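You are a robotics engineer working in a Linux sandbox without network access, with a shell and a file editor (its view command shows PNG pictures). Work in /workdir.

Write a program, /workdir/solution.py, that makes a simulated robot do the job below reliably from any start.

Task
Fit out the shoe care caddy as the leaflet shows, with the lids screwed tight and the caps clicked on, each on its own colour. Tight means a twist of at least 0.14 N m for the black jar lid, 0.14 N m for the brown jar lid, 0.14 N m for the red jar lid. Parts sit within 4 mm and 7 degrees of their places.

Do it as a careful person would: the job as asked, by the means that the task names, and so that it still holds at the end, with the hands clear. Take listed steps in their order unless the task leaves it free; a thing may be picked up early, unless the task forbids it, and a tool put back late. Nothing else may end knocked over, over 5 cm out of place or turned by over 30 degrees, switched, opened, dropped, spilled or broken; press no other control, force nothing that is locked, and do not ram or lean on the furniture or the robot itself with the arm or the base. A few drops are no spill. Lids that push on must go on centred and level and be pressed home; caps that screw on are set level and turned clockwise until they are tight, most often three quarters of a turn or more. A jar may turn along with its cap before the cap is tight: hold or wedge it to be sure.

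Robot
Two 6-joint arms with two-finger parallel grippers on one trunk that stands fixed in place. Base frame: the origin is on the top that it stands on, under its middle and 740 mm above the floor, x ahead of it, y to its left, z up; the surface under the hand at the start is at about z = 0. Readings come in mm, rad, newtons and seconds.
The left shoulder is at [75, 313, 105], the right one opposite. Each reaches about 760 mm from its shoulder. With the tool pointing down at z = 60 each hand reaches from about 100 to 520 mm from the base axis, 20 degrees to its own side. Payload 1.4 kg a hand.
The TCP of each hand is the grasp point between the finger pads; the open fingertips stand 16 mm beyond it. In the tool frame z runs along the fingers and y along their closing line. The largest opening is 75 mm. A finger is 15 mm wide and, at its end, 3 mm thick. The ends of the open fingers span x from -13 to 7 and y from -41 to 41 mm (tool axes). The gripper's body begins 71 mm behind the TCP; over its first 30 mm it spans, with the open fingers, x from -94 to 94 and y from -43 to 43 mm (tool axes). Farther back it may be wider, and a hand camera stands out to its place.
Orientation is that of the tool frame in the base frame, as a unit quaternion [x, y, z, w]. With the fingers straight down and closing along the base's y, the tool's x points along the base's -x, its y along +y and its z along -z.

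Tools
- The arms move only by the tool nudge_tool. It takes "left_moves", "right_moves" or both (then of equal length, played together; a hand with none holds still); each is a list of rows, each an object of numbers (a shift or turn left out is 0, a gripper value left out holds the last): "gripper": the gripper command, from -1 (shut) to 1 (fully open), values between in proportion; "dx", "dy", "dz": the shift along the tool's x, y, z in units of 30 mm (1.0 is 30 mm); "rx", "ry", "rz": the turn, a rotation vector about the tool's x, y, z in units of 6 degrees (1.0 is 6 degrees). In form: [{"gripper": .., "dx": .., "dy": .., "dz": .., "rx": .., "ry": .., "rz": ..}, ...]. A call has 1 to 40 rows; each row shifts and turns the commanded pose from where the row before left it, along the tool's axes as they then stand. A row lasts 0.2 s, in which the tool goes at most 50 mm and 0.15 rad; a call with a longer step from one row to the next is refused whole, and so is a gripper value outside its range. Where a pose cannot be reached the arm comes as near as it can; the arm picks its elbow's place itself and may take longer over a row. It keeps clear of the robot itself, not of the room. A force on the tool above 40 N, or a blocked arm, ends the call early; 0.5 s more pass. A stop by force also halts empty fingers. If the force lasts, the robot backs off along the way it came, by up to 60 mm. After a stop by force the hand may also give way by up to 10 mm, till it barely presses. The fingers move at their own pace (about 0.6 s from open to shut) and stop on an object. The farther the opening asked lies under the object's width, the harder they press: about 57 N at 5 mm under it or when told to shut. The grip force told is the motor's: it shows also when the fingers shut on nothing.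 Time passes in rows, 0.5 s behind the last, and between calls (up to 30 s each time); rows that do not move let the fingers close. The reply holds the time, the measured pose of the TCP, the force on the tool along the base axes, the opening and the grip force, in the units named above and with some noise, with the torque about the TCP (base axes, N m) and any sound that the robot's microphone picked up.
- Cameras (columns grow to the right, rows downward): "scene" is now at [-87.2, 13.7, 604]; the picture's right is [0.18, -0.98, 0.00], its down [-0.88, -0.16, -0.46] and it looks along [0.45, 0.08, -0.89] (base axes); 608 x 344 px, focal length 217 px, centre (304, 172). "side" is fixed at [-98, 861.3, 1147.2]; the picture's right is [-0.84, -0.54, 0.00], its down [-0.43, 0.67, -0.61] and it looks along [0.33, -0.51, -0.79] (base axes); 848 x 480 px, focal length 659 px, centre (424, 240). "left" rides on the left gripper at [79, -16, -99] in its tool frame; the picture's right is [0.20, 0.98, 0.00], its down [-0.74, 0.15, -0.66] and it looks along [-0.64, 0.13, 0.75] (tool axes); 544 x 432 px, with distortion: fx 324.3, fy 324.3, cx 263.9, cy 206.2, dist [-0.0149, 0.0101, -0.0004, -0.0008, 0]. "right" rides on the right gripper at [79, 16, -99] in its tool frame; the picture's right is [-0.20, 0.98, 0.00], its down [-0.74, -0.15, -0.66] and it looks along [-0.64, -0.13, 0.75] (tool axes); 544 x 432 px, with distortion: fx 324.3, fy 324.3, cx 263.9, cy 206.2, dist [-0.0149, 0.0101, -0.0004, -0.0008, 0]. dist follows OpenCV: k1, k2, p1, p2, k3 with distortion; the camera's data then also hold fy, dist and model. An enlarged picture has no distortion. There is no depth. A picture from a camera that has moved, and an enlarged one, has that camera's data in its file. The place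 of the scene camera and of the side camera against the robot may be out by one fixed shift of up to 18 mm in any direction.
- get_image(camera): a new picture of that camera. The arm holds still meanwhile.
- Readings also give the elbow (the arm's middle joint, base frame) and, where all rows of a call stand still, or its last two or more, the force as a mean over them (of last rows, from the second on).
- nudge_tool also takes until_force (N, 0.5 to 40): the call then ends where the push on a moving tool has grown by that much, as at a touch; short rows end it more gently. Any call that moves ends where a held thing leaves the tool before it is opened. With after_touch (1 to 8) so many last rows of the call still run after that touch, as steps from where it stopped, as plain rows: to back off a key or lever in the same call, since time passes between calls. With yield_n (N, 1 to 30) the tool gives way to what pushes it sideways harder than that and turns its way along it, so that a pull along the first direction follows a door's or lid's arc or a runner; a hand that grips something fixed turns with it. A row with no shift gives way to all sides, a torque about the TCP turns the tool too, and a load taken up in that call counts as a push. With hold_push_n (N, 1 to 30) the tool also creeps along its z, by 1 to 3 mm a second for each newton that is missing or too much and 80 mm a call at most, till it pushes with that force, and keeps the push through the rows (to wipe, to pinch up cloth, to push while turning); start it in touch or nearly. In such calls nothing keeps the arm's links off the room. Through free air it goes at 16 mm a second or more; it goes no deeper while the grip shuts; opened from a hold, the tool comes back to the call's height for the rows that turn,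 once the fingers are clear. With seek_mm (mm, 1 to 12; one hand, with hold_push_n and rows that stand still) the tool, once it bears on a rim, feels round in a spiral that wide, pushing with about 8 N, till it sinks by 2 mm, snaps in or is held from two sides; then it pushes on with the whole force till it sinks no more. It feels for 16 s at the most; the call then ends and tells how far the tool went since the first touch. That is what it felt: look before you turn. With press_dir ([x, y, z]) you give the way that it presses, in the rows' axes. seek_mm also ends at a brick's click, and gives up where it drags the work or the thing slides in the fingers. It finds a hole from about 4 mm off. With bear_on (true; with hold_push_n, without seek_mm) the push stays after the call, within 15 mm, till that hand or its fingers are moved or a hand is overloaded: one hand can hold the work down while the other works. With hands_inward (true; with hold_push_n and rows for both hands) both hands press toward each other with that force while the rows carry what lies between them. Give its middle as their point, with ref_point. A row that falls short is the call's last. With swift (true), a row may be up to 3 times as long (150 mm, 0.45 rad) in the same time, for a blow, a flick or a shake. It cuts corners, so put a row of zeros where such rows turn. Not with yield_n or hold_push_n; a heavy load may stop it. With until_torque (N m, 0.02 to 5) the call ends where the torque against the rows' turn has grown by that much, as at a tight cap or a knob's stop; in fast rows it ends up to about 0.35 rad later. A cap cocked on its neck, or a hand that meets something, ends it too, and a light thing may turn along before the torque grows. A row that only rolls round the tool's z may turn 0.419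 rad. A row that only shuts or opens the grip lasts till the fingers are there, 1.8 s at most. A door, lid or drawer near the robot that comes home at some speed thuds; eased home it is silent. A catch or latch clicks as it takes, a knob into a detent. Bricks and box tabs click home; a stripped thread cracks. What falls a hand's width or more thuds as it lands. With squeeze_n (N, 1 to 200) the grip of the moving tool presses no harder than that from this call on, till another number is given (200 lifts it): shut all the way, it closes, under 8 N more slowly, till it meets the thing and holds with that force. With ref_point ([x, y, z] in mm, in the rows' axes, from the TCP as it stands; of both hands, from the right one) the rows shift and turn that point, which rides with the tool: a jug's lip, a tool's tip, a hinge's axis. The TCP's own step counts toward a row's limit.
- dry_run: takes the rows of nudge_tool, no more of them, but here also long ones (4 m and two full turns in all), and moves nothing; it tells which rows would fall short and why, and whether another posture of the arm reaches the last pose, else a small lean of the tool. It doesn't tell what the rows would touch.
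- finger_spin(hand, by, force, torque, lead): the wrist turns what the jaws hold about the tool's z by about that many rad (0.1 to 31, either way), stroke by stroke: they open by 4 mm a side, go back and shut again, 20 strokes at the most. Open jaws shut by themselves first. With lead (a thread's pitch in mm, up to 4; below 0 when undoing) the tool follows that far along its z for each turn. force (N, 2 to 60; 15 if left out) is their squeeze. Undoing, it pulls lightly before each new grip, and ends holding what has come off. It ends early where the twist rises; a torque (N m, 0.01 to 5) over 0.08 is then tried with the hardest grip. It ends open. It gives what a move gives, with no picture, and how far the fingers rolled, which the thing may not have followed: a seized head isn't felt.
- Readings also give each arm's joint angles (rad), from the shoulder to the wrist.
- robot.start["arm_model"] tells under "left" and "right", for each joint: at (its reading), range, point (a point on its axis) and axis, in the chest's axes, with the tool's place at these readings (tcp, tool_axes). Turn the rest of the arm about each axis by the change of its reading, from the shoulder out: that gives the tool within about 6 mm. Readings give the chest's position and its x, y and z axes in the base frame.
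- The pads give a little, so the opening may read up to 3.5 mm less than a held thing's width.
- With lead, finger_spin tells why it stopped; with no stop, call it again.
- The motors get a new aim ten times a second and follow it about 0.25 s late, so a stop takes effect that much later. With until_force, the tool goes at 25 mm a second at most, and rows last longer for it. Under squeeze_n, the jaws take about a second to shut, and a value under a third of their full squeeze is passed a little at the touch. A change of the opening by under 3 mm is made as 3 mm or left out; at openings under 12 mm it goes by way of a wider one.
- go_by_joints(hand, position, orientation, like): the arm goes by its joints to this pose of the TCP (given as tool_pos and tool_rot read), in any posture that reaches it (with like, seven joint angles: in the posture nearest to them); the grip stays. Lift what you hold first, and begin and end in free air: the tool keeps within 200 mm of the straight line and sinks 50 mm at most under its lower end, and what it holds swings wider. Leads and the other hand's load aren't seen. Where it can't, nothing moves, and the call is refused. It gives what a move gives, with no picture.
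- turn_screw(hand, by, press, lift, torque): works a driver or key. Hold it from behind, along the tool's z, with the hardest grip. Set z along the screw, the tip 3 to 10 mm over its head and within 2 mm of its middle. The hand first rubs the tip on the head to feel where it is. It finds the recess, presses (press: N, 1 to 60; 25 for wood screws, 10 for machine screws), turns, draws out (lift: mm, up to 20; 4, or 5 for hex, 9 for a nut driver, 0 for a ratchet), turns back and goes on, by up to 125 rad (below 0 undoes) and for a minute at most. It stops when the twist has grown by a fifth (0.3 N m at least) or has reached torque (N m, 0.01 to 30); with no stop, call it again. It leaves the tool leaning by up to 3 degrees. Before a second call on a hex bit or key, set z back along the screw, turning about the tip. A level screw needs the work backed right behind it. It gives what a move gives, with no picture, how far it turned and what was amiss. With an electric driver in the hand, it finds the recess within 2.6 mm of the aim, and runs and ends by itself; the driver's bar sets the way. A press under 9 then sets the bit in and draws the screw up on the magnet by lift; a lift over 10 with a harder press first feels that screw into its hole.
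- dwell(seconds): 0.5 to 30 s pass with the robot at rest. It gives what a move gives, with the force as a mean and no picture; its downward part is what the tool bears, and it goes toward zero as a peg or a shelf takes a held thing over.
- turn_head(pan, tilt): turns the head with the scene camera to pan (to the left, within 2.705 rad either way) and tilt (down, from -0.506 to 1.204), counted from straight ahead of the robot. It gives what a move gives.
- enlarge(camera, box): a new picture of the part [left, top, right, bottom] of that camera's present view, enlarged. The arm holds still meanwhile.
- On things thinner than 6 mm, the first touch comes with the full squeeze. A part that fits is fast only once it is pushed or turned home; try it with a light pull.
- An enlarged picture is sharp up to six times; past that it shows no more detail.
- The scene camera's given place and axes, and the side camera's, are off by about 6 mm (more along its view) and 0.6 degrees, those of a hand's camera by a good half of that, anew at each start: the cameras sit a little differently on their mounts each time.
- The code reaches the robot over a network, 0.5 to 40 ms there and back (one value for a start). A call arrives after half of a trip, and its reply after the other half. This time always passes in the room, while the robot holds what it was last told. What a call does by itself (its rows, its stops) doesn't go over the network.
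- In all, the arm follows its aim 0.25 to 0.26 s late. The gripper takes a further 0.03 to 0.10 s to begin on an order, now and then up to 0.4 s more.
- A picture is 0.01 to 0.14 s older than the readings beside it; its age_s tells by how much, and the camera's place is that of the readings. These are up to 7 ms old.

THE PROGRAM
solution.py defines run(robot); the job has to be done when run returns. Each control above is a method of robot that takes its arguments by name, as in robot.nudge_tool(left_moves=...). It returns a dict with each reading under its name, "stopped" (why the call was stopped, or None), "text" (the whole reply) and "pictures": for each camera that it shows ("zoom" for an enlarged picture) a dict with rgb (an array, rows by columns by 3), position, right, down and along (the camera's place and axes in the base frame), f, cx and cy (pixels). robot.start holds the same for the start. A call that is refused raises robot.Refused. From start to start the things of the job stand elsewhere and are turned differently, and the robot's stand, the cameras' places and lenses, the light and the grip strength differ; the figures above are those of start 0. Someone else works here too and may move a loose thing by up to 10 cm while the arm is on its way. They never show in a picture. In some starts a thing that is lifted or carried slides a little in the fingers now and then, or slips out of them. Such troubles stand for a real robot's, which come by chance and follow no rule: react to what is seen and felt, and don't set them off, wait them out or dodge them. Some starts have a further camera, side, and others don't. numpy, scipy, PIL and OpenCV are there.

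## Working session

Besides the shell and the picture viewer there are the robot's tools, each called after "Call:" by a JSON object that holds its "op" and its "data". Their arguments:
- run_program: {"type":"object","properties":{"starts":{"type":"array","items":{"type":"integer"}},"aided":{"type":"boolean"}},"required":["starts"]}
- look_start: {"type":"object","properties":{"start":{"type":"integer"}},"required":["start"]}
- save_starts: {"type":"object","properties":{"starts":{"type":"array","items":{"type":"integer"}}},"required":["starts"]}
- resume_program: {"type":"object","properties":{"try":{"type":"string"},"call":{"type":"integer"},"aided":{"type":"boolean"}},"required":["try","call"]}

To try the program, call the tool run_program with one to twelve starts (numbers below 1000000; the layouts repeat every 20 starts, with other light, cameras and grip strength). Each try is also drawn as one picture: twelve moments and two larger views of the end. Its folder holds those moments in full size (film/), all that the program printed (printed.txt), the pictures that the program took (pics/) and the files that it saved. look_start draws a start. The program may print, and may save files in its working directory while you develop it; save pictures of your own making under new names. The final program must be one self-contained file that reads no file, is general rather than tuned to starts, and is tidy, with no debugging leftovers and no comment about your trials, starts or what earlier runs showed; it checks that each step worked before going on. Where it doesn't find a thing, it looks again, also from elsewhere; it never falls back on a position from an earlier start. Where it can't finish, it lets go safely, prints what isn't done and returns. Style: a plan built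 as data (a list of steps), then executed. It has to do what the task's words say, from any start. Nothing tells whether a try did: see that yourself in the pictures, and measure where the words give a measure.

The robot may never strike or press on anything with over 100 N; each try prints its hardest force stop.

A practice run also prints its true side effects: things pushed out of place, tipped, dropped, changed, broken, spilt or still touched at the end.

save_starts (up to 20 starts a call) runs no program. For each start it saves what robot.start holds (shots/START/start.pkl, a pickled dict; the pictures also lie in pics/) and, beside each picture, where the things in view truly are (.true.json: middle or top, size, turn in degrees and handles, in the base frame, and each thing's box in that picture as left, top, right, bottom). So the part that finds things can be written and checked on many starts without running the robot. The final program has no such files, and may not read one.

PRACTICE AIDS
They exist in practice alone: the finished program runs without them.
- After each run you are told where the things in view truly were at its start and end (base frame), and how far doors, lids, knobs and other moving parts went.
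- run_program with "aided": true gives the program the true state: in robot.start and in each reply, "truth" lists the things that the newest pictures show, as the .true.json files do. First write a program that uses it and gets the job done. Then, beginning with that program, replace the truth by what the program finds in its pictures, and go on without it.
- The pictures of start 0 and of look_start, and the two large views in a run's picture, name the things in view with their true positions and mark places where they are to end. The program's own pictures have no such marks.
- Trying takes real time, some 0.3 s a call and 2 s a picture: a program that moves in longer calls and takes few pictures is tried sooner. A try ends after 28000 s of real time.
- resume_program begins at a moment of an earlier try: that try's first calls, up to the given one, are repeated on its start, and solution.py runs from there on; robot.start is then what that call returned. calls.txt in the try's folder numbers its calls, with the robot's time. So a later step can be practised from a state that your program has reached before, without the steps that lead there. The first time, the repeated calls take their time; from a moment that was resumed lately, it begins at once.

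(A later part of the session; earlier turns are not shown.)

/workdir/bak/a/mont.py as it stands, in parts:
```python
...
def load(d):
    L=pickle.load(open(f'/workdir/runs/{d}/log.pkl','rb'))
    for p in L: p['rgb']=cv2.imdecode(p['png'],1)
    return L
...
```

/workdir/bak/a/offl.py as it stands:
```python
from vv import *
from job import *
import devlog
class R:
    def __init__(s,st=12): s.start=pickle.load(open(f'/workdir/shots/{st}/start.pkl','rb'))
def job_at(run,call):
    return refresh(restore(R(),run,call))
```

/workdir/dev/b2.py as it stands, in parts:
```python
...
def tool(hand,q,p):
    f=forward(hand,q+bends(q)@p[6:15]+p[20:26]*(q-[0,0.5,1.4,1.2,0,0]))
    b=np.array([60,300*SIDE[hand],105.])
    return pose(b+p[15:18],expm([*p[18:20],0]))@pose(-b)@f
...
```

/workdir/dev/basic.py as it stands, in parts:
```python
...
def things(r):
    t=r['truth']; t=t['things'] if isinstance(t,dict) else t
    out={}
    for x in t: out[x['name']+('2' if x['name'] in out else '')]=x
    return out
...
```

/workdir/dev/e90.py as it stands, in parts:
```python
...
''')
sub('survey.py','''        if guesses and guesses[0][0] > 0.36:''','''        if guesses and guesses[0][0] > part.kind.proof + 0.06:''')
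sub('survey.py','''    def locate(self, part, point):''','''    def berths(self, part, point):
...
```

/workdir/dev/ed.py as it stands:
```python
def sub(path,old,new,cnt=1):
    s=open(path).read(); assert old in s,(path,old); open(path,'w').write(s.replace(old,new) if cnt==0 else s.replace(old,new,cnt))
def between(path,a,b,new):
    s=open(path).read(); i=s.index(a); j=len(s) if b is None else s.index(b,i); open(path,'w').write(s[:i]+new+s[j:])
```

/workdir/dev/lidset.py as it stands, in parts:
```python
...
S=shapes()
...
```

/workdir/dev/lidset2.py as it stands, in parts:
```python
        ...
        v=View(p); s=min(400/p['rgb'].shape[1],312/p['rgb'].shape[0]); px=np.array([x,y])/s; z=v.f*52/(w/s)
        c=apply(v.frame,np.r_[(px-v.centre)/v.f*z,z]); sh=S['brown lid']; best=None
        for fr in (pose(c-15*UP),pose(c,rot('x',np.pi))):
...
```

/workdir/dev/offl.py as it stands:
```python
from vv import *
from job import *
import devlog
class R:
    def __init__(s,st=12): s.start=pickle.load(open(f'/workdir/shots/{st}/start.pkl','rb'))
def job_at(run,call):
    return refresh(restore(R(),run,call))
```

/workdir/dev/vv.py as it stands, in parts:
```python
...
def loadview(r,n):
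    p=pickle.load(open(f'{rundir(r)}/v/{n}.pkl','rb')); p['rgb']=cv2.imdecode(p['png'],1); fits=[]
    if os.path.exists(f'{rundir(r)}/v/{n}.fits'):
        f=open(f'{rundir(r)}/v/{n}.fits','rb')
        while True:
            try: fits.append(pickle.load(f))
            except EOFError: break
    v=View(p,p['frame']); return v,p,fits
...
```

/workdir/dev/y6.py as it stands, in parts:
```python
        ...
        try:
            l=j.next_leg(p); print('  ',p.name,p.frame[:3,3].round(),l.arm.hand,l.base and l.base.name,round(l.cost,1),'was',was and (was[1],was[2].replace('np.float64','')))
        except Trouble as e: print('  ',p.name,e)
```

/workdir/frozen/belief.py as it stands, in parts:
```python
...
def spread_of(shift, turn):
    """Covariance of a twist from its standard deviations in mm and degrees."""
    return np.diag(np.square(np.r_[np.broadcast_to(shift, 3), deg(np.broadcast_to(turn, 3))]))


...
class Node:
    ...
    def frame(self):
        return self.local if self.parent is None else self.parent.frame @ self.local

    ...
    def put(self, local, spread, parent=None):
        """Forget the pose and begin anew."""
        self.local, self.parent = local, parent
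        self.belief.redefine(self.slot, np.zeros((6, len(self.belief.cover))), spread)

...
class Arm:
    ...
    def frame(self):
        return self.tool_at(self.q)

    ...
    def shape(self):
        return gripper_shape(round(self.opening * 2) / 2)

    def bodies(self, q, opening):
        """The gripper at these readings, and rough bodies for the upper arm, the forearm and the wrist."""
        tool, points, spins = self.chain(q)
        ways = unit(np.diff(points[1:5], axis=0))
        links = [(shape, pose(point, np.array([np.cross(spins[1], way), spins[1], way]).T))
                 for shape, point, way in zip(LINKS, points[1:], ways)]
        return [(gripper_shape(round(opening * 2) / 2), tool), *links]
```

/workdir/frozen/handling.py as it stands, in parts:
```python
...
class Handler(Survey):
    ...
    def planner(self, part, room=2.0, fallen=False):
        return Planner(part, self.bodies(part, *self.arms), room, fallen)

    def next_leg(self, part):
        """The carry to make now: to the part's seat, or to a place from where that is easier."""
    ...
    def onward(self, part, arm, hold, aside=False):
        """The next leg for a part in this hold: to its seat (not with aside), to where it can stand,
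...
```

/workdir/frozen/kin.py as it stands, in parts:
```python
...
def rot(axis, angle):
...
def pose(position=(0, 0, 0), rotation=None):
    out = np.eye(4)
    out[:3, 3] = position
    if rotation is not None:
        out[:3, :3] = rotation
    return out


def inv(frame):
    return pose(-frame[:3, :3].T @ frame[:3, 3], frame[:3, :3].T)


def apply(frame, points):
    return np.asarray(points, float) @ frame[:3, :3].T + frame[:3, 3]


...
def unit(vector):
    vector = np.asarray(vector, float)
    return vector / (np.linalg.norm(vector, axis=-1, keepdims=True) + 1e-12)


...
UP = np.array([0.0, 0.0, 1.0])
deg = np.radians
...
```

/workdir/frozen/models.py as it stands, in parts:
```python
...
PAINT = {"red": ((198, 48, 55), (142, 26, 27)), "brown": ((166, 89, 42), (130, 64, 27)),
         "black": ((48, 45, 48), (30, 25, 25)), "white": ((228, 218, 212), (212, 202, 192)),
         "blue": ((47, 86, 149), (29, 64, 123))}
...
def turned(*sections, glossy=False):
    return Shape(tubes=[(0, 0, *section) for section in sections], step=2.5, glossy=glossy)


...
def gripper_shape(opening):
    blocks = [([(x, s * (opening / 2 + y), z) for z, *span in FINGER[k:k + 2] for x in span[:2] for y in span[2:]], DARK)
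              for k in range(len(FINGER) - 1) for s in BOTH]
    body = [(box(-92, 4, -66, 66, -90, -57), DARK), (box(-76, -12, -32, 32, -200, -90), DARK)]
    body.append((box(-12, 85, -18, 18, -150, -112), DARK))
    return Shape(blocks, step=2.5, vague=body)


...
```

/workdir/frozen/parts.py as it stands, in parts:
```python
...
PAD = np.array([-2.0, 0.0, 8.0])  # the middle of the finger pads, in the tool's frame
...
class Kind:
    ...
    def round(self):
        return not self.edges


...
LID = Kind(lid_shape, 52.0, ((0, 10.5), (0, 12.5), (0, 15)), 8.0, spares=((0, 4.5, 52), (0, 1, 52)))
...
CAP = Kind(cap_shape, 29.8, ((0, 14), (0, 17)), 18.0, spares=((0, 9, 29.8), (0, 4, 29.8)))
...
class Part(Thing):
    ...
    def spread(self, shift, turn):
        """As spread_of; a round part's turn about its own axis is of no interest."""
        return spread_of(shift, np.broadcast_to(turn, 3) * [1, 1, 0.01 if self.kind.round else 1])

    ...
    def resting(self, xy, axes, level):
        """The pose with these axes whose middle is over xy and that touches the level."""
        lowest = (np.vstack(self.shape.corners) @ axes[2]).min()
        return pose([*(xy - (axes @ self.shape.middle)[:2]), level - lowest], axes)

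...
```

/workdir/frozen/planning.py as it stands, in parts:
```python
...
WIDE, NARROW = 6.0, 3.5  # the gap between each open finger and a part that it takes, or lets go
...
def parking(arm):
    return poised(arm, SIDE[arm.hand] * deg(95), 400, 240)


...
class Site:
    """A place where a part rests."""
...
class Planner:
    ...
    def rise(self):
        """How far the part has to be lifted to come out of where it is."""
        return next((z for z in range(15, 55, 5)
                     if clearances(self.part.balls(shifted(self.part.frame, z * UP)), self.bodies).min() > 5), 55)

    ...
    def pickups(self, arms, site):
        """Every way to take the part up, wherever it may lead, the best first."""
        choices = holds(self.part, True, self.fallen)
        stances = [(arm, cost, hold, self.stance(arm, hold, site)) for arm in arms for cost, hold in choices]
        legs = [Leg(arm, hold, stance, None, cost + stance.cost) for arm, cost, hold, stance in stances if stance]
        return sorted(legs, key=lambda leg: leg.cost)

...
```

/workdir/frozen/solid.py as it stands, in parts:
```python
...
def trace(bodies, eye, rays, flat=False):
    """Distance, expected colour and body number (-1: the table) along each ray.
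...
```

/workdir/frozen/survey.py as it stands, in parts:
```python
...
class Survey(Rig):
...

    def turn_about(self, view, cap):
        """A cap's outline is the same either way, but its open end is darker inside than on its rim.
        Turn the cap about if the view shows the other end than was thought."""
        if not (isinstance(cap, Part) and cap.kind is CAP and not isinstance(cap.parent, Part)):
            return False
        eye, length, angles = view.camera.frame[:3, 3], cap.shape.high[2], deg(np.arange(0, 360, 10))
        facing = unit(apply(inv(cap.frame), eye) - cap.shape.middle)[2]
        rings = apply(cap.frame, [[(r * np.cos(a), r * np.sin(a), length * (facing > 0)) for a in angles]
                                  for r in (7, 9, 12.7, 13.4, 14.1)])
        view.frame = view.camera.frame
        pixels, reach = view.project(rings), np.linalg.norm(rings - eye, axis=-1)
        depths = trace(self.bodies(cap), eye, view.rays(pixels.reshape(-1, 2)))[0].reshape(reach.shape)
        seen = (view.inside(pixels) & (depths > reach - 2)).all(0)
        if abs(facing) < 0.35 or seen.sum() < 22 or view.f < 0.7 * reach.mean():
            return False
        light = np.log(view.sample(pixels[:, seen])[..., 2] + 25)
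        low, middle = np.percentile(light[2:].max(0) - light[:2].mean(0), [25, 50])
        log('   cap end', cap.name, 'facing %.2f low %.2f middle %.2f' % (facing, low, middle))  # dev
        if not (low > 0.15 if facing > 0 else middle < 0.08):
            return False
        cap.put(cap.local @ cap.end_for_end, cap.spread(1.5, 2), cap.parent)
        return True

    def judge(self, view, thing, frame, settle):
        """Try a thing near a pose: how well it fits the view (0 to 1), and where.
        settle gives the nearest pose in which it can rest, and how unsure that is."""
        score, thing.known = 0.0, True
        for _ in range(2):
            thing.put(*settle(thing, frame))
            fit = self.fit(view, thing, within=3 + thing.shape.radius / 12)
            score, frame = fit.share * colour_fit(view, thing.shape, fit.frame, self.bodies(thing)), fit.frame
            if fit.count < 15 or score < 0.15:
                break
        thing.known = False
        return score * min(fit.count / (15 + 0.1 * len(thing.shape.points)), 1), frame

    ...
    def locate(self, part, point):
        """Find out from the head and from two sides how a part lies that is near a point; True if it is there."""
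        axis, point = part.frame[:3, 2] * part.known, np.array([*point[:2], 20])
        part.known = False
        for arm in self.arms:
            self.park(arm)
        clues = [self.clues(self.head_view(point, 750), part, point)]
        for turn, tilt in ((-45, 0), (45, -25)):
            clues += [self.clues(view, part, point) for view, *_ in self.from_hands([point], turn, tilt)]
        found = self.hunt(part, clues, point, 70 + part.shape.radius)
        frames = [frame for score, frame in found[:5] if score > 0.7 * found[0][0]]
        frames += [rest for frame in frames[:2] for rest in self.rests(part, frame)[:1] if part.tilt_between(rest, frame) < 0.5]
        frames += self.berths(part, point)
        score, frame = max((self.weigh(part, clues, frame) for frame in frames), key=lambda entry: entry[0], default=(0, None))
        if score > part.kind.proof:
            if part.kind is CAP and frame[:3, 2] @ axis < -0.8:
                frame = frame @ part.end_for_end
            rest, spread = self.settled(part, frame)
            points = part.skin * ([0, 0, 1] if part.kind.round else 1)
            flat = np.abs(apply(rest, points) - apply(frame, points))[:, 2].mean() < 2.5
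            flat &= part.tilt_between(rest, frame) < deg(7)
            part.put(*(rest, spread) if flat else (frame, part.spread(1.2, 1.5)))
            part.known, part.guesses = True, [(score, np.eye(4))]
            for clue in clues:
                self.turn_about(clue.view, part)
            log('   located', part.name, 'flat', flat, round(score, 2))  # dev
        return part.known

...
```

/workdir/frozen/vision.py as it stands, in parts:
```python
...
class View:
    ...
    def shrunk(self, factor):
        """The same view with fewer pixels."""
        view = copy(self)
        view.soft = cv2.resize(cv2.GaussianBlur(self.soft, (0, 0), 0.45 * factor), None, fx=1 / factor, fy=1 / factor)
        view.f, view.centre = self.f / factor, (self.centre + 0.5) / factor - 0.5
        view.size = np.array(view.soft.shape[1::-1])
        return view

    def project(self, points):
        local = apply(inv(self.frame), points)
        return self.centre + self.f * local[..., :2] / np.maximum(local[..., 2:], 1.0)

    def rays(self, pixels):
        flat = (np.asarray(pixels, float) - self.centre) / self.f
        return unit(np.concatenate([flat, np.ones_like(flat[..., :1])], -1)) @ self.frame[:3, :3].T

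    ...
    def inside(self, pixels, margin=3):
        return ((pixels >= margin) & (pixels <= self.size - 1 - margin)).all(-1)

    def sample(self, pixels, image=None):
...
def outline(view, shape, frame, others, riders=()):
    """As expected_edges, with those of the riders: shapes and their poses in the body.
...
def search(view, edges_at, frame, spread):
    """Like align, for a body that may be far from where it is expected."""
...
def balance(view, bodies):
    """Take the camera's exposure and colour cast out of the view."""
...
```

View /workdir/pics/m2.png

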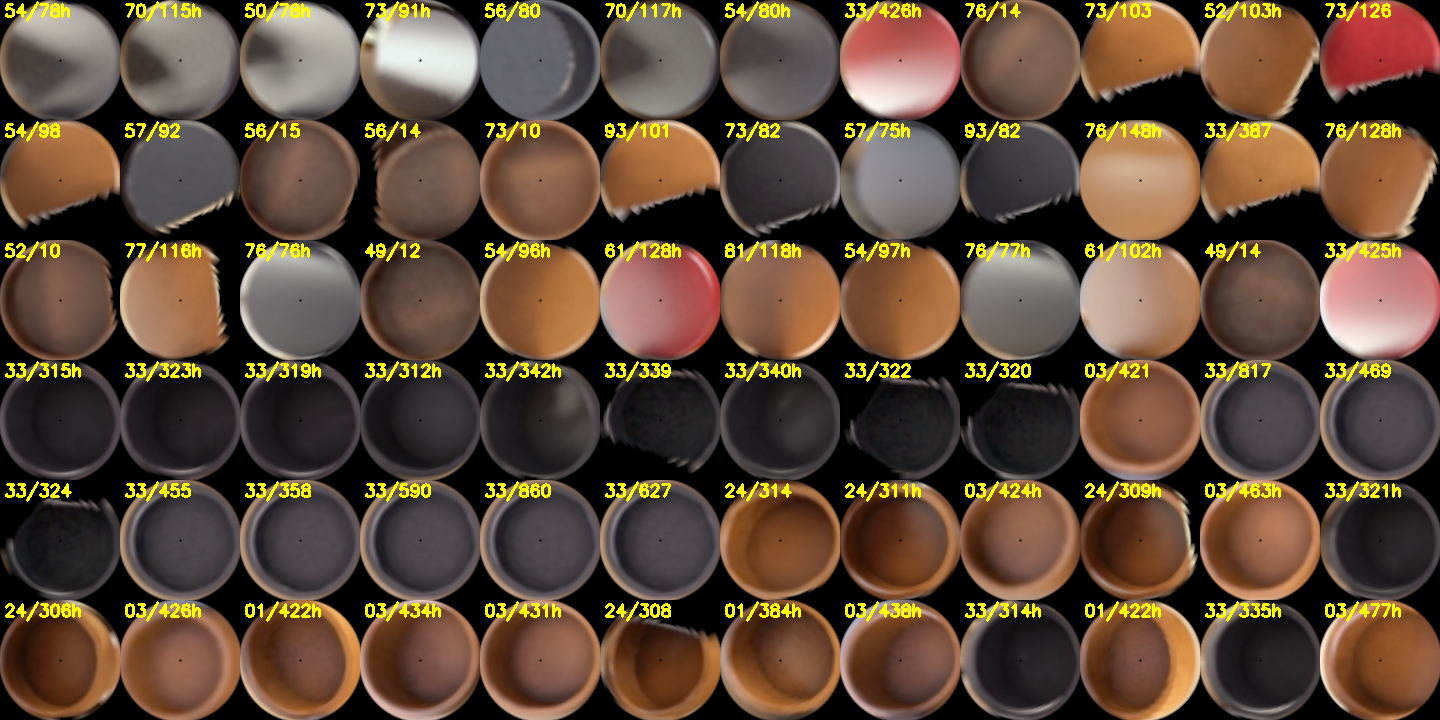

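```bash
cd /workdir/dev; cat > lidf2.py <<'EOF'
from lidfeat import *
from itertools import product
def feat(d,rim,ring,q,ch,mode):
    idx=[r-1 for r in rim+ring]; seen=d['seen'][idx].all(0)
    if seen.sum()<22: return None
    c=d['col'][:,seen]; L=np.log((c.mean(-1) if ch==3 else c[...,ch])+25)
    a=L[[r-1 for r in rim]].max(0); b=L[[r-1 for r in ring]]; b=b.min(0) if mode else b.mean(0)
    return np.percentile(a-b,q)
ok=[d for d in R if abs(d['facing'])>0.35 and d['scale']>0.7 and d['share']>0.55 and d['tilt'] is not None]
C=[d for d in ok if d['tilt']<50]; O=[d for d in ok if d['tilt']>130]
out=[]
for rim,ring,q,ch,mode in product([(22,23),(23,),(22,23,24),(23,24),(21,22,23),(23,24,25)],[(18,19,20),(19,20,21),(17,18,19,20,21),(15,17,19)],(25,40,50),(0,2,3),(0,1)):
    c,o=[np.array([f for f in (feat(d,rim,ring,q,ch,mode) for d in X) if f is not None]) for X in (C,O)]
    t=np.percentile(c,99.7); u=np.percentile(o,2)
    out.append(((o>1.25*t).mean()+(c<0.8*u).mean(),rim,ring,q,ch,mode,np.percentile(c,[50,90,99,100]),np.percentile(o,[0,2,10,25,50])))
for o in sorted(out,key=lambda o:-o[0])[:10]: print(round(o[0],2),*o[1:])
EOF
OMP_NUM_THREADS=1 python lidf2.py
```

```text
1.99 (22, 23, 24) (17, 18, 19, 20, 21) 50 0 1 [0.008 0.038 0.102 0.275] [0.131 0.152 0.295 0.39  0.553]
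1.99 (23, 24) (17, 18, 19, 20, 21) 50 0 1 [0.005 0.036 0.102 0.275] [0.115 0.152 0.295 0.375 0.529]
1.97 (22, 23, 24) (19, 20, 21) 50 0 1 [0.006 0.031 0.075 0.269] [0.019 0.13  0.25  0.313 0.45 ]
1.97 (22, 23, 24) (18, 19, 20) 50 0 1 [0.006 0.032 0.084 0.271] [0.022 0.12  0.263 0.356 0.476]
1.97 (22, 23, 24) (18, 19, 20) 50 0 0 [0.002 0.023 0.066 0.26 ] [-0.001  0.092  0.23   0.293  0.436]
1.97 (22, 23, 24) (17, 18, 19, 20, 21) 50 0 0 [0.002 0.022 0.069 0.259] [-0.002  0.094  0.217  0.289  0.428]
1.96 (23, 24) (18, 19, 20) 50 0 1 [0.002 0.029 0.084 0.271] [0.007 0.107 0.257 0.326 0.463]
1.96 (22, 23, 24) (19, 20, 21) 50 3 1 [0.011 0.028 0.063 0.232] [0.006 0.111 0.204 0.291 0.492]
1.96 (22, 23, 24) (15, 17, 19) 50 0 1 [0.008 0.04  0.09  0.275] [0.13  0.16  0.286 0.403 0.48 ]
1.96 (23, 24) (15, 17, 19) 50 0 1 [0.004 0.039 0.088 0.275] [0.107 0.147 0.286 0.365 0.478]
```

```bash
cd /workdir/dev; cat > e91.py <<'EOF'
from ed import *
between('survey.py','    def turn_about(self, view, cap):','    def judge(self','''    def turn_about(self, view, part):
        """The outline of a cap or lid is the same either way, but its open end is darker inside than on its rim.
        Turn it about if the view shows the other end than was thought."""
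        if not (isinstance(part, Part) and part.kind in (CAP, LID) and not isinstance(part.parent, Part)):
            return False
        eye, length, angles = view.camera.frame[:3, 3], part.shape.high[2], deg(np.arange(0, 360, 10))
        facing = unit(apply(inv(part.frame), eye) - part.shape.middle)[2]
        radii = (7, 9, 12.7, 13.4, 14.1) if part.kind is CAP else range(17, 25)
        rings = apply(part.frame, [[(r * np.cos(a), r * np.sin(a), length * (facing > 0)) for a in angles] for r in radii])
        view.frame = view.camera.frame
        pixels, reach = view.project(rings), np.linalg.norm(rings - eye, axis=-1)
        depths = trace(self.bodies(part), eye, view.rays(pixels.reshape(-1, 2)))[0].reshape(reach.shape)
        seen = (view.inside(pixels) & (depths > reach - 2)).all(0)
        if abs(facing) < 0.35 or seen.sum() < 22 or view.f < 0.7 * reach.mean():
            return False
        red, _, blue = np.moveaxis(np.log(view.sample(pixels[:, seen]) + 25), -1, 0)
        if part.kind is CAP:
            contrast = blue[-3:].max(0) - blue[:-3].mean(0)
            hollow = np.percentile(contrast, 25) > 0.15
        else:
            contrast = red[-3:].max(0) - red[:-3].min(0)
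            hollow = np.median(contrast) > 0.19
        log('   end', part.name, 'facing %.2f' % facing, np.percentile(contrast, [25, 50]))  # dev
        if not (hollow if facing > 0 else np.median(contrast) < 0.08):
            return False
        part.put(part.local @ part.end_for_end, part.spread(1.5, 2), part.parent)
        return True

''')
sub('survey.py','if part.kind is CAP and frame[:3, 2] @ axis < -0.8:','if part.kind in (CAP, LID) and frame[:3, 2] @ axis < -0.8:')
EOF
python e91.py; sed -n 176,400p planning.py; sed -n 62,135p vision.py; grep -n "def turned" -A8 models.py solid.py; grep -n "^PAINT" -A5 models.py
```

```text
class Planner:
    """Finds grasps and ways for one part among the bodies around it."""

    def __init__(self, part, bodies, room=2.0, fallen=False):
        self.part, self.bodies, self.memory = part, [*bodies, (STAND, np.eye(4))], {}
        self.room = room  # the least clearance at a grasp
        self.fallen = fallen  # whether any grasp will do

    def crowding(self, arm, tool, opening, extra=()):
        """A cost for how near the hand comes to other things; infinite when it touches."""
        gaps = clearances(arm_skin(arm, arm.joints_for(tool), opening), [*self.bodies, *extra])
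        return np.inf if gaps.min() < self.room else float(np.sum(4 * np.exp(-gaps / 4)))

    def blindness(self, arm, stance):
        """A cost for how little the hand's camera and the head see of the part's foot at a stance, just lifted."""
        frame = shifted(stance.rest, (self.part.kind.depth + 5) * UP)
        tool = frame @ inv(stance.rest) @ stance.tool
        foot = apply(frame, self.part.skin[self.part.skin[:, 2] < 15])
        bodies = [(self.part.shape, frame), (gripper_shape(round(self.part.kind.width)), tool), *self.bodies[:-1]]
        seen = [np.mean(trace(bodies, eye, unit(foot - eye))[0] > np.linalg.norm(foot - eye, axis=1) - 3)
                for eye in (apply(tool, arm.camera.local[:3, 3]), HEAD)]
        return np.maximum(1 - np.array(seen) / 0.4, 0) @ [5, 2]

    def rise(self):
        """How far the part has to be lifted to come out of where it is."""
        return next((z for z in range(15, 55, 5)
                     if clearances(self.part.balls(shifted(self.part.frame, z * UP)), self.bodies).min() > 5), 55)

    def options(self, arm, hold, site):
        """The stances for each twin of the pose, with only the cost of their joint angles."""
        back, opening = stand_off(self.part, hold), self.part.pinch(hold).width + 2 * site.margin
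        roll = pose(rotation=rot("z", np.arctan2(hold[1, 0], hold[1, 1]) * self.part.kind.round))
        for twin in np.array(twins(self.part, site.rest, self.fallen)) @ roll:
            tool = twin @ inv(hold)
            stance = Stance(twin, tool, tool @ back, shifted(tool, site.rise * UP), opening)
            if tool[2, 2] < 0.35:
                stance.cost = awkwardness(arm, arm.joints_for(tool))
            q, excess = arm.joints_for(stance.back) if stance.cost < np.inf else None, 0.0
            if q is not None and q[3] > HIGH[3] - 0.06:
                excess = min(q[3] - HIGH[3] + 0.08, deg(15))
                stance.back = tipped(stance.back, apply(stance.back, TIPS), q[0], excess)
            if stance.cost < np.inf:
                ends = [arm.joints_for(stance.back), arm.joints_for(stance.lifted)]
                if site.push:
                    ends.append(strained(arm.hand, arm.joints_for(tool), twin[:3, 3], bearing(tool, site.push)))
                stance.cost = max(stance.cost, *(awkwardness(arm, end) for end in ends)) + 8 * excess
                stance.cost += sum(4 * np.exp(-np.sum(np.divide(gap(tool, other), [25, deg(25)]) ** 2))
                                   for culprit, other in self.part.shunned if culprit is arm)
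            yield stance

    def stance(self, arm, hold, site):
        """The best stance at a site, or None."""
        best, key = None, (arm.hand, hold.tobytes(), site)
        if key in self.memory:
            return self.memory[key]
        for stance in sorted(self.options(arm, hold, site), key=lambda s: s.cost):
            bound = best.cost if best else np.inf
            if stance.cost >= bound:
                break
            stance.cost += self.crowding(arm, stance.tool, stance.opening, [(self.part.shape, stance.rest)])
            if stance.cost < bound:
                ways = (blend(stance.tool, stance.back, 0.4), stance.back, blend(stance.tool, stance.lifted, 0.5),
                        stance.lifted)
                stance.cost += max(self.crowding(arm, tool, stance.opening) for tool in ways)
            if stance.cost < bound and site.push and self.part.kind is DAUBER:
                stance.cost += self.blindness(arm, stance)
            if stance.cost < bound:
                best = stance
        self.memory[key] = best
        return best

    def turning_stance(self, arm, hold, site):
        """The stance from which the hand can turn a lid farthest clockwise, or None."""
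        options = list(self.options(arm, hold, site))
        for stance in options:
            if stance.cost < np.inf:
                stance.cost += self.crowding(arm, stance.tool, stance.opening)
        best, best_cost = None, np.inf
        for first, stance in enumerate(options):
            for count in range(2, 10):
                costs = [options[first - k].cost for k in range(count + 1)]
                cost = 0.5 * (max(costs) + np.mean(costs)) + 14 / count
                if cost < best_cost and self.crowding(arm, stance.back, stance.opening) < np.inf:
                    best, best_cost = replace(stance, cost=cost, sweep=deg(10 * count)), cost
        return best

    def leg(self, arms, start, goal, bound):
        """The best carry between two sites that costs less than bound, or None."""
        best, order = None, sorted((goal, start), key=lambda site: abs(site.rest[2, 2]) < 0.7)
        for arm in arms:
            for cost, hold in holds(self.part, min(start.rest[2, 2], goal.rest[2, 2]) < 0.7):
                for site in order:
                    stance = self.stance(arm, hold, site) if cost < bound else None
                    cost += stance.cost if stance else np.inf
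                if cost < bound:
                    source, target = (self.stance(arm, hold, site) for site in (start, goal))
                    if self.way(arm, arm.joints_for(source.lifted), arm.joints_for(target.lifted),
                                self.part.kind.width, (self.part, hold)):
                        best, bound = Leg(arm, hold, source, target, cost, goal.base), cost
        return best

    def journey(self, arms, start, goal, stops, bound=np.inf):
        """The best carries by way of one of the stops, or straight if there are none; or None."""
        if not stops:
            leg = self.leg(arms, start, goal, bound)
            return leg and [leg]
        best = None
        for stop in stops:
            last = self.leg(arms, stop, goal, bound)
            first = last and self.leg(arms, start, stop, bound - last.cost)
            if first:
                best, bound = [first, last], first.cost + last.cost - 2
        return best

    def pickups(self, arms, site):
        """Every way to take the part up, wherever it may lead, the best first."""
        choices = holds(self.part, True, self.fallen)
        stances = [(arm, cost, hold, self.stance(arm, hold, site)) for arm in arms for cost, hold in choices]
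        legs = [Leg(arm, hold, stance, None, cost + stance.cost) for arm, cost, hold, stance in stances if stance]
        return sorted(legs, key=lambda leg: leg.cost)

    def second_grips(self, held, choices):
        """Where a second hand can be on the part, seen from the first, with costs and the second's holds."""
        first, found = gripper_shape(round(self.part.pinch(held).width + 2 * WIDE)), []
        second, away = gripper_skin(round(self.part.kind.width + 2 * WIDE)), inv(stand_off(self.part, held))
        for (cost, hold), twin in product(choices, twins(self.part, held, True)[::1 + self.part.kind.round]):
            tool = twin @ inv(hold)
            room = -max(overlap(first, place, second) for place in (tool, tool @ stand_off(self.part, hold), away @ tool))
            found += [(cost + 8 * np.exp(-room / 12), tool, hold)] * bool(room > 6)
        return sorted(found, key=lambda entry: entry[0])

    def meeting(self, giver, held, taker, choices):
        """The leg by which the other hand takes the part over somewhere in the air, or None."""
        def strain(arm, tool, hold):
            cost = awkwardness(arm, arm.joints_for(tool))
            return cost if cost == np.inf else max(cost, awkwardness(arm, arm.joints_for(tool @ stand_off(self.part, hold))))

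        grips, random, options = self.second_grips(held, choices)[:30], np.random.default_rng(len(self.part.shunned)), []
        for turn in random.standard_normal((1200 * bool(grips), 4)):
            tool = pose(random.uniform(*MEETING_ROOM), Rotation.from_quat(turn).as_matrix())
            own = strain(giver, tool, held)
            options += [(own + cost + strain(taker, tool @ other, hold), tool, tool @ other, hold)
                        for cost, other, hold in grips if own < 6]
        span, opening = self.part.pinch(held).width, self.part.kind.width + 2 * WIDE
        for cost, tool, other, hold in sorted(options, key=lambda entry: entry[0])[:200]:
            q, back = giver.joints_for(tool), other @ stand_off(self.part, hold)
            if cost < np.inf and clearances(arm_skin(giver, q, span, (self.part, held)), self.bodies).min() > 30:
                around = [*self.bodies, *giver.bodies(q, span)]
                if (clearances(arm_skin(taker, taker.joints_for(other), opening), around).min() > 6
                        and Planner(None, [*around, (self.part.shape, tool @ held)]).way(
                            taker, parking(taker), taker.joints_for(back), opening)):
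                    return Leg(taker, hold, Stance(tool @ held, other, back, other, opening), None, cost)
        return None

    def ladder(self, arm, q, opening, load):
        """Joint angles that climb from q, tipping the hand outward only as far as it has to."""
        def room(joints):
            return clearances(arm_skin(arm, joints, opening, load), self.bodies).min()

        rungs, rooms = [q], [room(q)]
        for count in range(16):
            tool, enough = arm.tool_at(rungs[-1]), min(rooms[-1] + (2 if count > 4 else -0.5), LEEWAY)
            pivot, swing, options = apply(tool, load[1][:3, 3] if load else TIPS), rungs[-1][0], []
            for tip, inward in ((0, 0), (4, 0), (0, 8), (8, 0), (4, 8), (12, 0), (8, 12), (0, -8), (8, -8), (4, -20)):
                step = 14 * UP - inward * rot("z", swing)[:, 0]
                joints = arm.joints_for(shifted(tipped(tool, pivot, swing, deg(tip)), step))
                if (slack(joints) >= min(0.05, slack(rungs[-1])) and joints[2] > min(0.6, rungs[-1][2] - 0.01)
                        and own_room(arm.hand, joints) >= min(15, own_room(arm.hand, rungs[-1]))):
                    options.append((room(joints), joints))
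                    if options[-1][0] >= enough:
                        break
            best = max(options, key=lambda entry: entry[0], default=(-np.inf, None))
            if best[0] < min(rooms[-1] - 0.5, 4.0):
                break
            rooms.append(best[0])
            rungs.append(best[1])
        return rungs, rooms

    def free(self, arm, a, b, opening, load, leeway):
        count = int(np.abs((b - a) * [500, 500, 400, 280, 220, 160]).max() / 18) + 2
        probes = (a + (b - a) * (k + 1) / count for k in np.argsort(np.arange(1, count) * 0.618 % 1))
        return all(clearances(arm_skin(arm, q, opening, load), self.bodies).min() >= leeway and own_room(arm.hand, q) > 8
                   for q in probes)

    def way(self, arm, start, goal, opening, load=None, leeway=LEEWAY):
        """Joint angles to pass from start to goal, or None."""
        (up, up_rooms), (down, down_rooms) = (self.ladder(arm, q, opening, load) for q in (start, goal))
        pairs = [(i, j) for i in range(len(up)) for j in range(len(down)) if min(up_rooms[i], down_rooms[j]) >= leeway]
        pairs.sort(key=lambda pair: sum(pair) + 0.5 * max(pair))
        for i, j in pairs[:40:2] + pairs[40::6] + pairs[-1:]:
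            if self.free(arm, up[i], down[j], opening, load, leeway):
                return up[:i + 1] + down[j::-1]
        for (i, j), (shoulder, elbow, pitch) in product(pairs[-1:], ((0.0, 1.3, 0.9), (-0.4, 1.5, 0.8), (0.2, 0.8, 0.5))):
            high = np.array([(up[i][0] + down[j][0]) / 2, shoulder, elbow, pitch, 0.0, (up[i][5] + down[j][5]) / 2])
            if all(self.free(arm, q, high, opening, load, leeway) for q in (up[i], down[j])):
                return up[:i + 1] + [high] + down[j::-1]
        return None
    """The edges of a body that the view should show: points and tangents in the
    body's frame, the change of tone across them, and a mark: 1 where that may run
    either way, as in a shadow, and 2 where it may also be missing."""
    eye = view.frame[:3, 3]
    points, tangents = shape.edges(apply(inv(frame), eye))
    world = apply(frame, points)
    pixels = view.project(world)
    along = view.project(world + tangents @ frame[:3, :3].T) - pixels
    reach = np.linalg.norm(world - eye, axis=1)
    sine = np.linalg.norm(along, axis=1) * reach / view.f
    keep = view.inside(pixels) & (sine > 0.2)
    if not keep.any():
        return points[keep], tangents[keep], points[keep], np.zeros(0, int)
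    points, tangents, pixels, reach, sine = points[keep], tangents[keep], pixels[keep], reach[keep], sine[keep]
    normal = unit(along[keep]) @ [[0, 1], [-1, 0]]
    count = len(points)
    bodies, rays = [(shape, frame), *others], view.rays(np.vstack([pixels - 0.3 * normal, pixels + 0.3 * normal]))
    depth, colour, owner = trace(bodies, eye, rays)
    shaded = np.array([body.glossy for body, _ in bodies] + [False])[owner] & (eye[2] + depth * rays[:, 2] < 42)
    beyond = (np.abs(eye[:2] + depth[:, None] * rays[:, :2] - TABLE[0]) > TABLE[1]).any(1).reshape(2, count)
    depth, colour, owner = depth.reshape(2, count), colour.reshape(2, count, 3), owner.reshape(2, count)
    grazing = (tangents[:, 2] == 1) & (len(shape.tubes) > 0)
    slop = 2.0 + np.sqrt(reach / view.f) * np.where(grazing, 4.0 / sine, 1.6)
    keep = ((owner == 0) & (np.abs(depth - reach) < slop + 3)).any(0) & (depth > reach - slop).all(0)
    unknown = np.where(owner < 0, beyond, np.isnan(colour[..., 0]) & (owner > 0))
    colour[unknown] = 128.0
    change = tone(colour[1]) - tone(colour[0])
    optional = (owner == 0).all(0) & shape.glossy | unknown.any(0)
    either = np.maximum(2 * optional, (shaded.reshape(2, count) & (owner > 0)).any(0))
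    keep &= np.linalg.norm(change, axis=1) > 0.11
    return points[keep], tangents[keep], change[keep], either[keep]


def outline(view, shape, frame, others, riders=()):
    """As expected_edges, with those of the riders: shapes and their poses in the body.
    Only their lower edges count, since tall things may lean."""
    carried = [(rider, frame @ local) for rider, local in riders]
    found = [expected_edges(view, shape, frame, carried + others)]
    for k, (rider, local) in enumerate(riders):
        points, tangents, change, either = expected_edges(
            view, *carried[k], [(shape, frame), *carried[:k], *carried[k + 1:], *others])
        low = apply(local, points)[:, 2] < 60
        found.append((apply(local, points[low]), tangents[low] @ local[:3, :3].T, change[low], either[low]))
    return tuple(map(np.concatenate, zip(*found)))


def tone(colours):
    """Colours on a scale in which a change of hue counts more than one of light."""
    logs = np.log(colours + 25.0)
    return (logs - 0.5 * logs.mean(-1, keepdims=True)).astype(np.float32)


def agreement(change, expected, either):
    """Near 1 where a change of tone runs as expected, 0 where it doesn't."""
    along = np.einsum("...i,...i->...", change, unit(expected).astype(np.float32))
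    along = np.maximum(along, -along * (either > 0))
    return along ** 3 / (np.einsum("...i,...i->...", change, change) + 1e-8) ** 1.5


def edge_strength(view, pixels, normal, expected, either, reach):
    """How much each edge looks as expected at offsets from -reach to reach across it,
    in grey levels and as a quality from 0 to 1."""
    offsets = np.arange(-reach - 1, reach + 1.01, 0.5)
    line = pixels[:, None] + offsets[:, None] * normal[:, None]
    side = normal[:, None] @ [[0, 1.2], [-1.2, 0]]
    profile = (view.sample(line) + view.sample(line + side) + view.sample(line - side)) / 3
    tones = tone(profile)
    change = tones[:, 4:] - tones[:, :-4]
    gate = agreement(change, expected[:, None], either[:, None]) * view.inside(line[:, 2:-2], 1)
    quality = np.tanh(gate * np.linalg.norm(change, axis=-1) / faintest(expected)[:, None])
    return offsets[2:-2], np.linalg.norm(profile[:, 4:] - profile[:, :-4], axis=-1) * gate, quality


def faintest(expected):
models.py:95:def turned(*sections, glossy=False):
models.py-96-    return Shape(tubes=[(0, 0, *section) for section in sections], step=2.5, glossy=glossy)
models.py-97-
models.py-98-
models.py-99-def dauber_shape(paint):
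models.py-100-    return turned((0, 7.65, 0, 82.2, paint), (0, 12, 82.2, 94.2, paint), (0, 12.3, 94.2, 112, BRISTLE), glossy=True)
models.py-101-
models.py-102-
models.py-103-def jar_shape(paint):
7:PAINT = {"red": ((198, 48, 55), (142, 26, 27)), "brown": ((166, 89, 42), (130, 64, 27)),
8-         "black": ((48, 45, 48), (30, 25, 25)), "white": ((228, 218, 212), (212, 202, 192)),
9-         "blue": ((47, 86, 149), (29, 64, 123))}
10-WALNUT, WALNUT_FLOOR = ((130, 82, 58), (78, 42, 26)), ((80, 46, 31), (80, 46, 31))
11-BEECH, BRISTLE = ((232, 210, 158), (182, 141, 88)), ((231, 211, 159), (168, 134, 94))
12-BRASS, AMBER = ((220, 185, 80), (62, 28, 6)), ((225, 182, 85), (218, 150, 30))
```

```bash
cd /workdir/dev; grep "checkpoint" ../runs/049_start81/log.txt | head -12 | tr '\n' ' '; ls ../runs | grep -E "start(43|3|23)$"; grep "checkpoint" ../runs/043_start43/log.txt | head -12| tr '\n' ' '; cat > y7.py <<'EOF'
from offl import *
import time,sys
run,call=sys.argv[1],int(sys.argv[2])
for xy in eval(sys.argv[3]):
    job=job_at(run,call); lid=job.things['brown lid']
    for a in job.arms: a.q=parking(a)
    lid.put(lid.resting(np.array(xy),rot('x',np.pi),0),lid.spread(1,1)); t=time.time()
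    try:
        leg=job.next_leg(lid); print(xy,leg.arm.hand,'cost',round(leg.cost,1),'target',leg.target is not None,leg.base and leg.base.name,'toolz',leg.source.tool[:3,2],'pad',apply(inv(leg.hold),PAD),round(time.time()-t,1))
        if not leg.target:
            nx=job.onward(lid,leg.arm,leg.hold)
            if nx is None: print('  no way on'); continue
            g=nx.source.rest@inv(leg.hold)
            print('  then',nx.arm.hand,round(nx.cost,1),nx.target is not None,'giver',g[:3,3],g[:3,2],'taker',nx.source.tool[:3,2],'hold',inv(nx.hold)[:3,2],apply(inv(nx.hold),PAD),'lid z',nx.source.rest[:3,2],round(time.time()-t,1))
            n2=job.onward(lid,nx.arm,nx.hold); print('  then',n2 and (n2.arm.hand,round(n2.cost,1),n2.target is not None,n2.base and n2.base.name))
    except Trouble as e: print(xy,e)
EOF
```

```text
=== checkpoint 41 survey === checkpoint 66 done first divider === checkpoint 91 done second divider === checkpoint 114 done handle panel === checkpoint 135 done black jar === checkpoint 156 done brown jar === checkpoint 177 done red jar === checkpoint 201 trouble === checkpoint 345 done black lid === checkpoint 482 done brown lid === checkpoint 611 done red lid === checkpoint 633 done white bottle 005_start3
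035_start3
037_start3
038_start3
043_start43
=== checkpoint 35 survey === checkpoint 60 done first divider === checkpoint 84 done second divider === checkpoint 113 done handle panel === checkpoint 135 done black jar === checkpoint 177 done brown jar === checkpoint 200 done red jar === checkpoint 315 done black lid === checkpoint 318 trouble === checkpoint 458 done brown lid === checkpoint 571 done red lid === checkpoint 594 done white bottle 
```

```bash
cd /workdir/dev; export OMP_NUM_THREADS=1; (timeout 170 python y7.py 049_start81 345 "[(350,-120),(191,-97),(300,-300)]" > /tmp/a.txt 2>&1 &  timeout 170 python y7.py 043_start43 315 "[(310,-25),(420,-60),(200,300)]" > /tmp/b.txt 2>&1; wait); cat /tmp/a.txt /tmp/b.txt; grep -n "def cap_shape" -A6 models.py
```

```text
120:def cap_shape(paint):
121-    return turned((12, 14.9, 0, 21, paint), (0, 14.9, 21, 23.3, paint), (0, 13.6, 23.3, 24.6, paint), glossy=True)
122-
123-
124-# A finger's sections from the tip back: z, x from, x to, inner face, outer face.
125-FINGER = np.array([(15.6, -5.5, 6.0, 0.0, 3.2), (-6.4, -27.7, 5.4, 1.2, 7.0), (-28.4, -46.8, 4.9, 2.5, 16.1),
126-                   (-48.4, -70.0, 4.3, 3.6, 25.0), (-62.4, -90.0, 3.9, 4.3, 25.0)])
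```

```bash
cd /workdir/dev; export OMP_NUM_THREADS=1; cat > y8.py <<'EOF'
from offl import *
import time,sys
run,call=sys.argv[1],int(sys.argv[2]); xy=eval(sys.argv[3]); t=time.time()
job=job_at(run,call); lid=job.things['brown lid']
for a in job.arms: a.q=parking(a)
lid.put(lid.resting(np.array(xy),rot('x',np.pi),0),lid.spread(1,1))
def P(*a): print(round(time.time()-t,1),*a,flush=True)
pl=job.planner(lid,0.0,fallen=True); legs=pl.pickups(job.arms,Site(None,lid.frame,pl.rise(),WIDE)); P('pickups',len(legs))
for l in legs[:3]+legs[3:40:6]:
    nx=job.onward(lid,l.arm,l.hold)
    P(l.arm.hand,round(l.cost,1),'pad',apply(inv(l.hold),PAD),'z',inv(l.hold)[:3,2],'->',nx and (nx.arm.hand,round(nx.cost,1),nx.target is not None,inv(nx.hold)[:3,2],apply(inv(nx.hold),PAD),nx.source and nx.source.tool[:3,2]))
EOF
(timeout 40 python y8.py 049_start81 345 "(350,-120)" > /tmp/a.txt 2>&1 &  timeout 40 python -u y7.py 043_start43 315 "[(310,-25)]" > /tmp/b.txt 2>&1; wait); sed 's/np.float64//g; s/array//g' /tmp/a.txt /tmp/b.txt; grep -n MEETING_ROOM planning.py | head -1
```

```text
9.0 pickups 30
13.5 right 4.8 pad [0. 0. 1.] z [0. 0. 1.] -> ('left', (7.4), False, ([-0.17,  0.  , -0.98]), ([ 0.,  0., 15.]), ([ 0.15, -0.96,  0.24]))
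18.2 right 5.0 pad [0. 0. 1.] z [0.17 0.   0.98] -> ('left', (7.7), False, ([ 0.,  0., -1.]), ([ 0.,  0., 15.]), ([ 0.18, -0.98, -0.08]))
23.1 right 5.0 pad [-0.  0.  1.] z [-0.17  0.    0.98] -> ('left', (7.1), False, ([-0.17,  0.  , -0.98]), ([ 0.,  0., 15.]), ([ 0.29, -0.9 ,  0.32]))
27.8 right 5.1 pad [0. 0. 1.] z [0.34 0.   0.94] -> ('left', (7.5), False, ([ 0.,  0., -1.]), ([ 0.,  0., 15.]), ([ 0.25, -0.92, -0.3 ]))
33.0 left 6.1 pad [-0.  0.  1.] z [-0.34  0.    0.94] -> ('right', (7.0), False, ([ 0.17,  0.  , -0.98]), ([ 0.,  0., 15.]), ([-0.05,  0.98,  0.17]))
37.6 right 6.5 pad [0.  0.  4.5] z [0.34 0.   0.94] -> ('left', (7.5), False, ([ 0.,  0., -1.]), ([ 0.,  0., 15.]), ([ 0.25, -0.92, -0.3 ]))
7:MEETING_ROOM = (220, -110, 200), (400, 110, 340)  # the corners of the space where one hand may pass a part to the other
```

```bash
cd /workdir/dev; export OMP_NUM_THREADS=1; cat > y9.py <<'EOF'
from lidset import *
import models
R=[d for d in pickle.load(open('/tmp/lids.pkl','rb')) if (d['tilt'] or 0)>150 and d['up']>0.9]
def variant(paint,k):
    side=(paint[1],paint[1]); dark=(tuple(0.55*np.array(paint[1])),)*2
    base=[(22.8,26,0,13,side),(0,26,13,14.3,side),(0,25.05,14.3,15,paint)]
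    if k==1: base=[(22.4,26,0,13,side),(22,22.4,0.2,13,dark),(0,22,12.6,13,dark)]+base[1:]
    if k==2: base=[(22.4,25.9,0,0.4,paint),(22.4,26,0.4,13,side),(22,22.4,0.2,13,dark),(0,22,12.6,13,side)]+base[1:]
    if k==3: base=[(22.4,26,0,13,side),(22,22.4,0.2,13,dark)]+base[1:]
    return turned(*base,glossy=True)
def one(d):
    v,p,fits=loadview(d['run'],d['n']); name=d['name']; x=max((x for x in fits if x[0]==name),key=lambda x:x[2]); fr=v.frame@x[1]
    B=[(S[k],g) for k,g in p['things'].items() if k!=name]+[(gripper_shape(round(o)),g) for h,(g,o,_) in p['arms'].items()]
    balance(v,B+[(S[name],fr)]); vv=v.shrunk(d['scale']/2.2) if d['scale']>2.64 else v; fl=fr@pose(15*UP,rot('x',np.pi)); out=[]
    for k in range(4):
        sh=variant(PAINT[name.split()[0]],k)
        f=search(vv,lambda place:outline(vv,sh,place,B),fl,spread_of(1.5,[2,2,0.01])); out+=[f.share,f.count,np.linalg.norm(f.frame[:3,3]-fl[:3,3])]
    return d['run'][-2:],d['n'],name[:5],d['hand'],round(d['share'],2),np.array(out)
if __name__=='__main__':
    R=[d for d in R if d['hand']][::2]+[d for d in R if not d['hand']][::5]
    with mp.Pool(2) as P:
        for o in P.map(one,R): print(*o[:5],' | '.join('%.2f %3d %.1f'%tuple(o[5][3*k:3*k+3]) for k in range(4)))
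EOF
timeout 60 python y9.py
```

```text
24 1648 brown True 0.76 0.75  24 0.7 | 0.66  50 1.3 | 0.74 129 1.9 | 0.69  60 1.4
24 1386 brown True 0.92 0.88  32 0.5 | 0.79  61 3.9 | 0.76 179 3.9 | 0.72  69 3.1
24 303 brown True 0.72 0.74  88 3.6 | 0.80 216 4.5 | 0.86 502 4.8 | 0.79 238 4.6
24 1040 brown True 0.83 0.15  52 0.6 | 0.33  94 3.1 | 0.40 169 3.4 | 0.25 100 1.9
24 1048 brown True 0.84 0.83  24 0.1 | 0.66  59 3.0 | 0.72 127 2.6 | 0.71  61 3.0
24 306 brown True 0.72 0.59  81 2.6 | 0.90 197 4.8 | 0.83 459 4.8 | 0.86 247 4.8
24 1145 brown True 0.9 0.93  27 1.0 | 0.79  60 1.2 | 0.72 149 1.5 | 0.78  64 2.8
24 421 brown True 0.67 0.32  31 0.2 | 0.75  44 3.1 | 0.77  79 3.2 | 0.66  31 3.1
24 305 brown True 0.75 0.86  79 1.3 | 0.89 195 2.0 | 0.86 438 1.8 | 0.83 243 2.1
24 1563 brown True 0.66 0.46  26 0.9 | 0.51  50 1.0 | 0.55 131 2.8 | 0.55  63 2.3
24 311 brown True 0.64 0.57  81 2.8 | 0.80 199 1.6 | 0.79 486 1.5 | 0.81 251 1.6
33 344 black True 0.68 0.62  76 4.2 | 0.78 142 3.2 | 0.79 299 3.5 | 0.78 188 2.9
33 338 black True 0.68 0.56  76 0.5 | 0.74 163 4.9 | 0.70 346 4.2 | 0.72 213 3.9
33 323 black True 0.68 0.61  72 0.6 | 0.77 165 4.2 | 0.72 350 4.6 | 0.76 213 4.3
33 312 black True 0.62 0.59  86 0.9 | 0.77 175 3.1 | 0.83 392 3.1 | 0.77 222 3.1
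33 319 black True 0.66 0.55  74 2.1 | 0.75 165 5.7 | 0.72 343 5.9 | 0.72 217 5.6
33 340 black True 0.73 0.67  77 0.9 | 0.69 156 2.0 | 0.71 324 2.2 | 0.69 200 2.0
33 347 black True 0.83 0.96  84 0.8 | 0.96 222 1.3 | 0.85 482 1.1 | 0.91 258 1.3
33 346 black True 0.79 0.99  76 1.2 | 0.93 177 1.9 | 0.83 359 1.9 | 0.87 224 2.0
24 310 brown False 0.7 0.74  35 2.0 | 0.81 115 1.1 | 0.85 321 1.3 | 0.87 148 1.1
33 337 black False 0.78 0.81  21 1.1 | 0.83  74 2.1 | 0.88 237 1.9 | 0.94 109 1.9
33 505 black False 0.89 1.00  97 0.9 | 1.00 209 1.4 | 0.96 595 2.0 | 1.00 258 1.5
33 732 black False 0.91 1.00  95 0.8 | 0.99 207 1.4 | 0.96 598 2.1 | 0.99 256 1.6
33 627 black False 0.91 1.00  99 0.9 | 1.00 207 1.4 | 0.97 598 1.6 | 0.99 259 1.5
33 324 black False 0.71 0.56  53 3.0 | 0.80 116 1.9 | 0.87 343 1.8 | 0.82 157 1.7
33 777 black False 0.91 1.00  97 0.9 | 0.99 207 1.4 | 0.96 598 1.8 | 0.98 257 1.5
```

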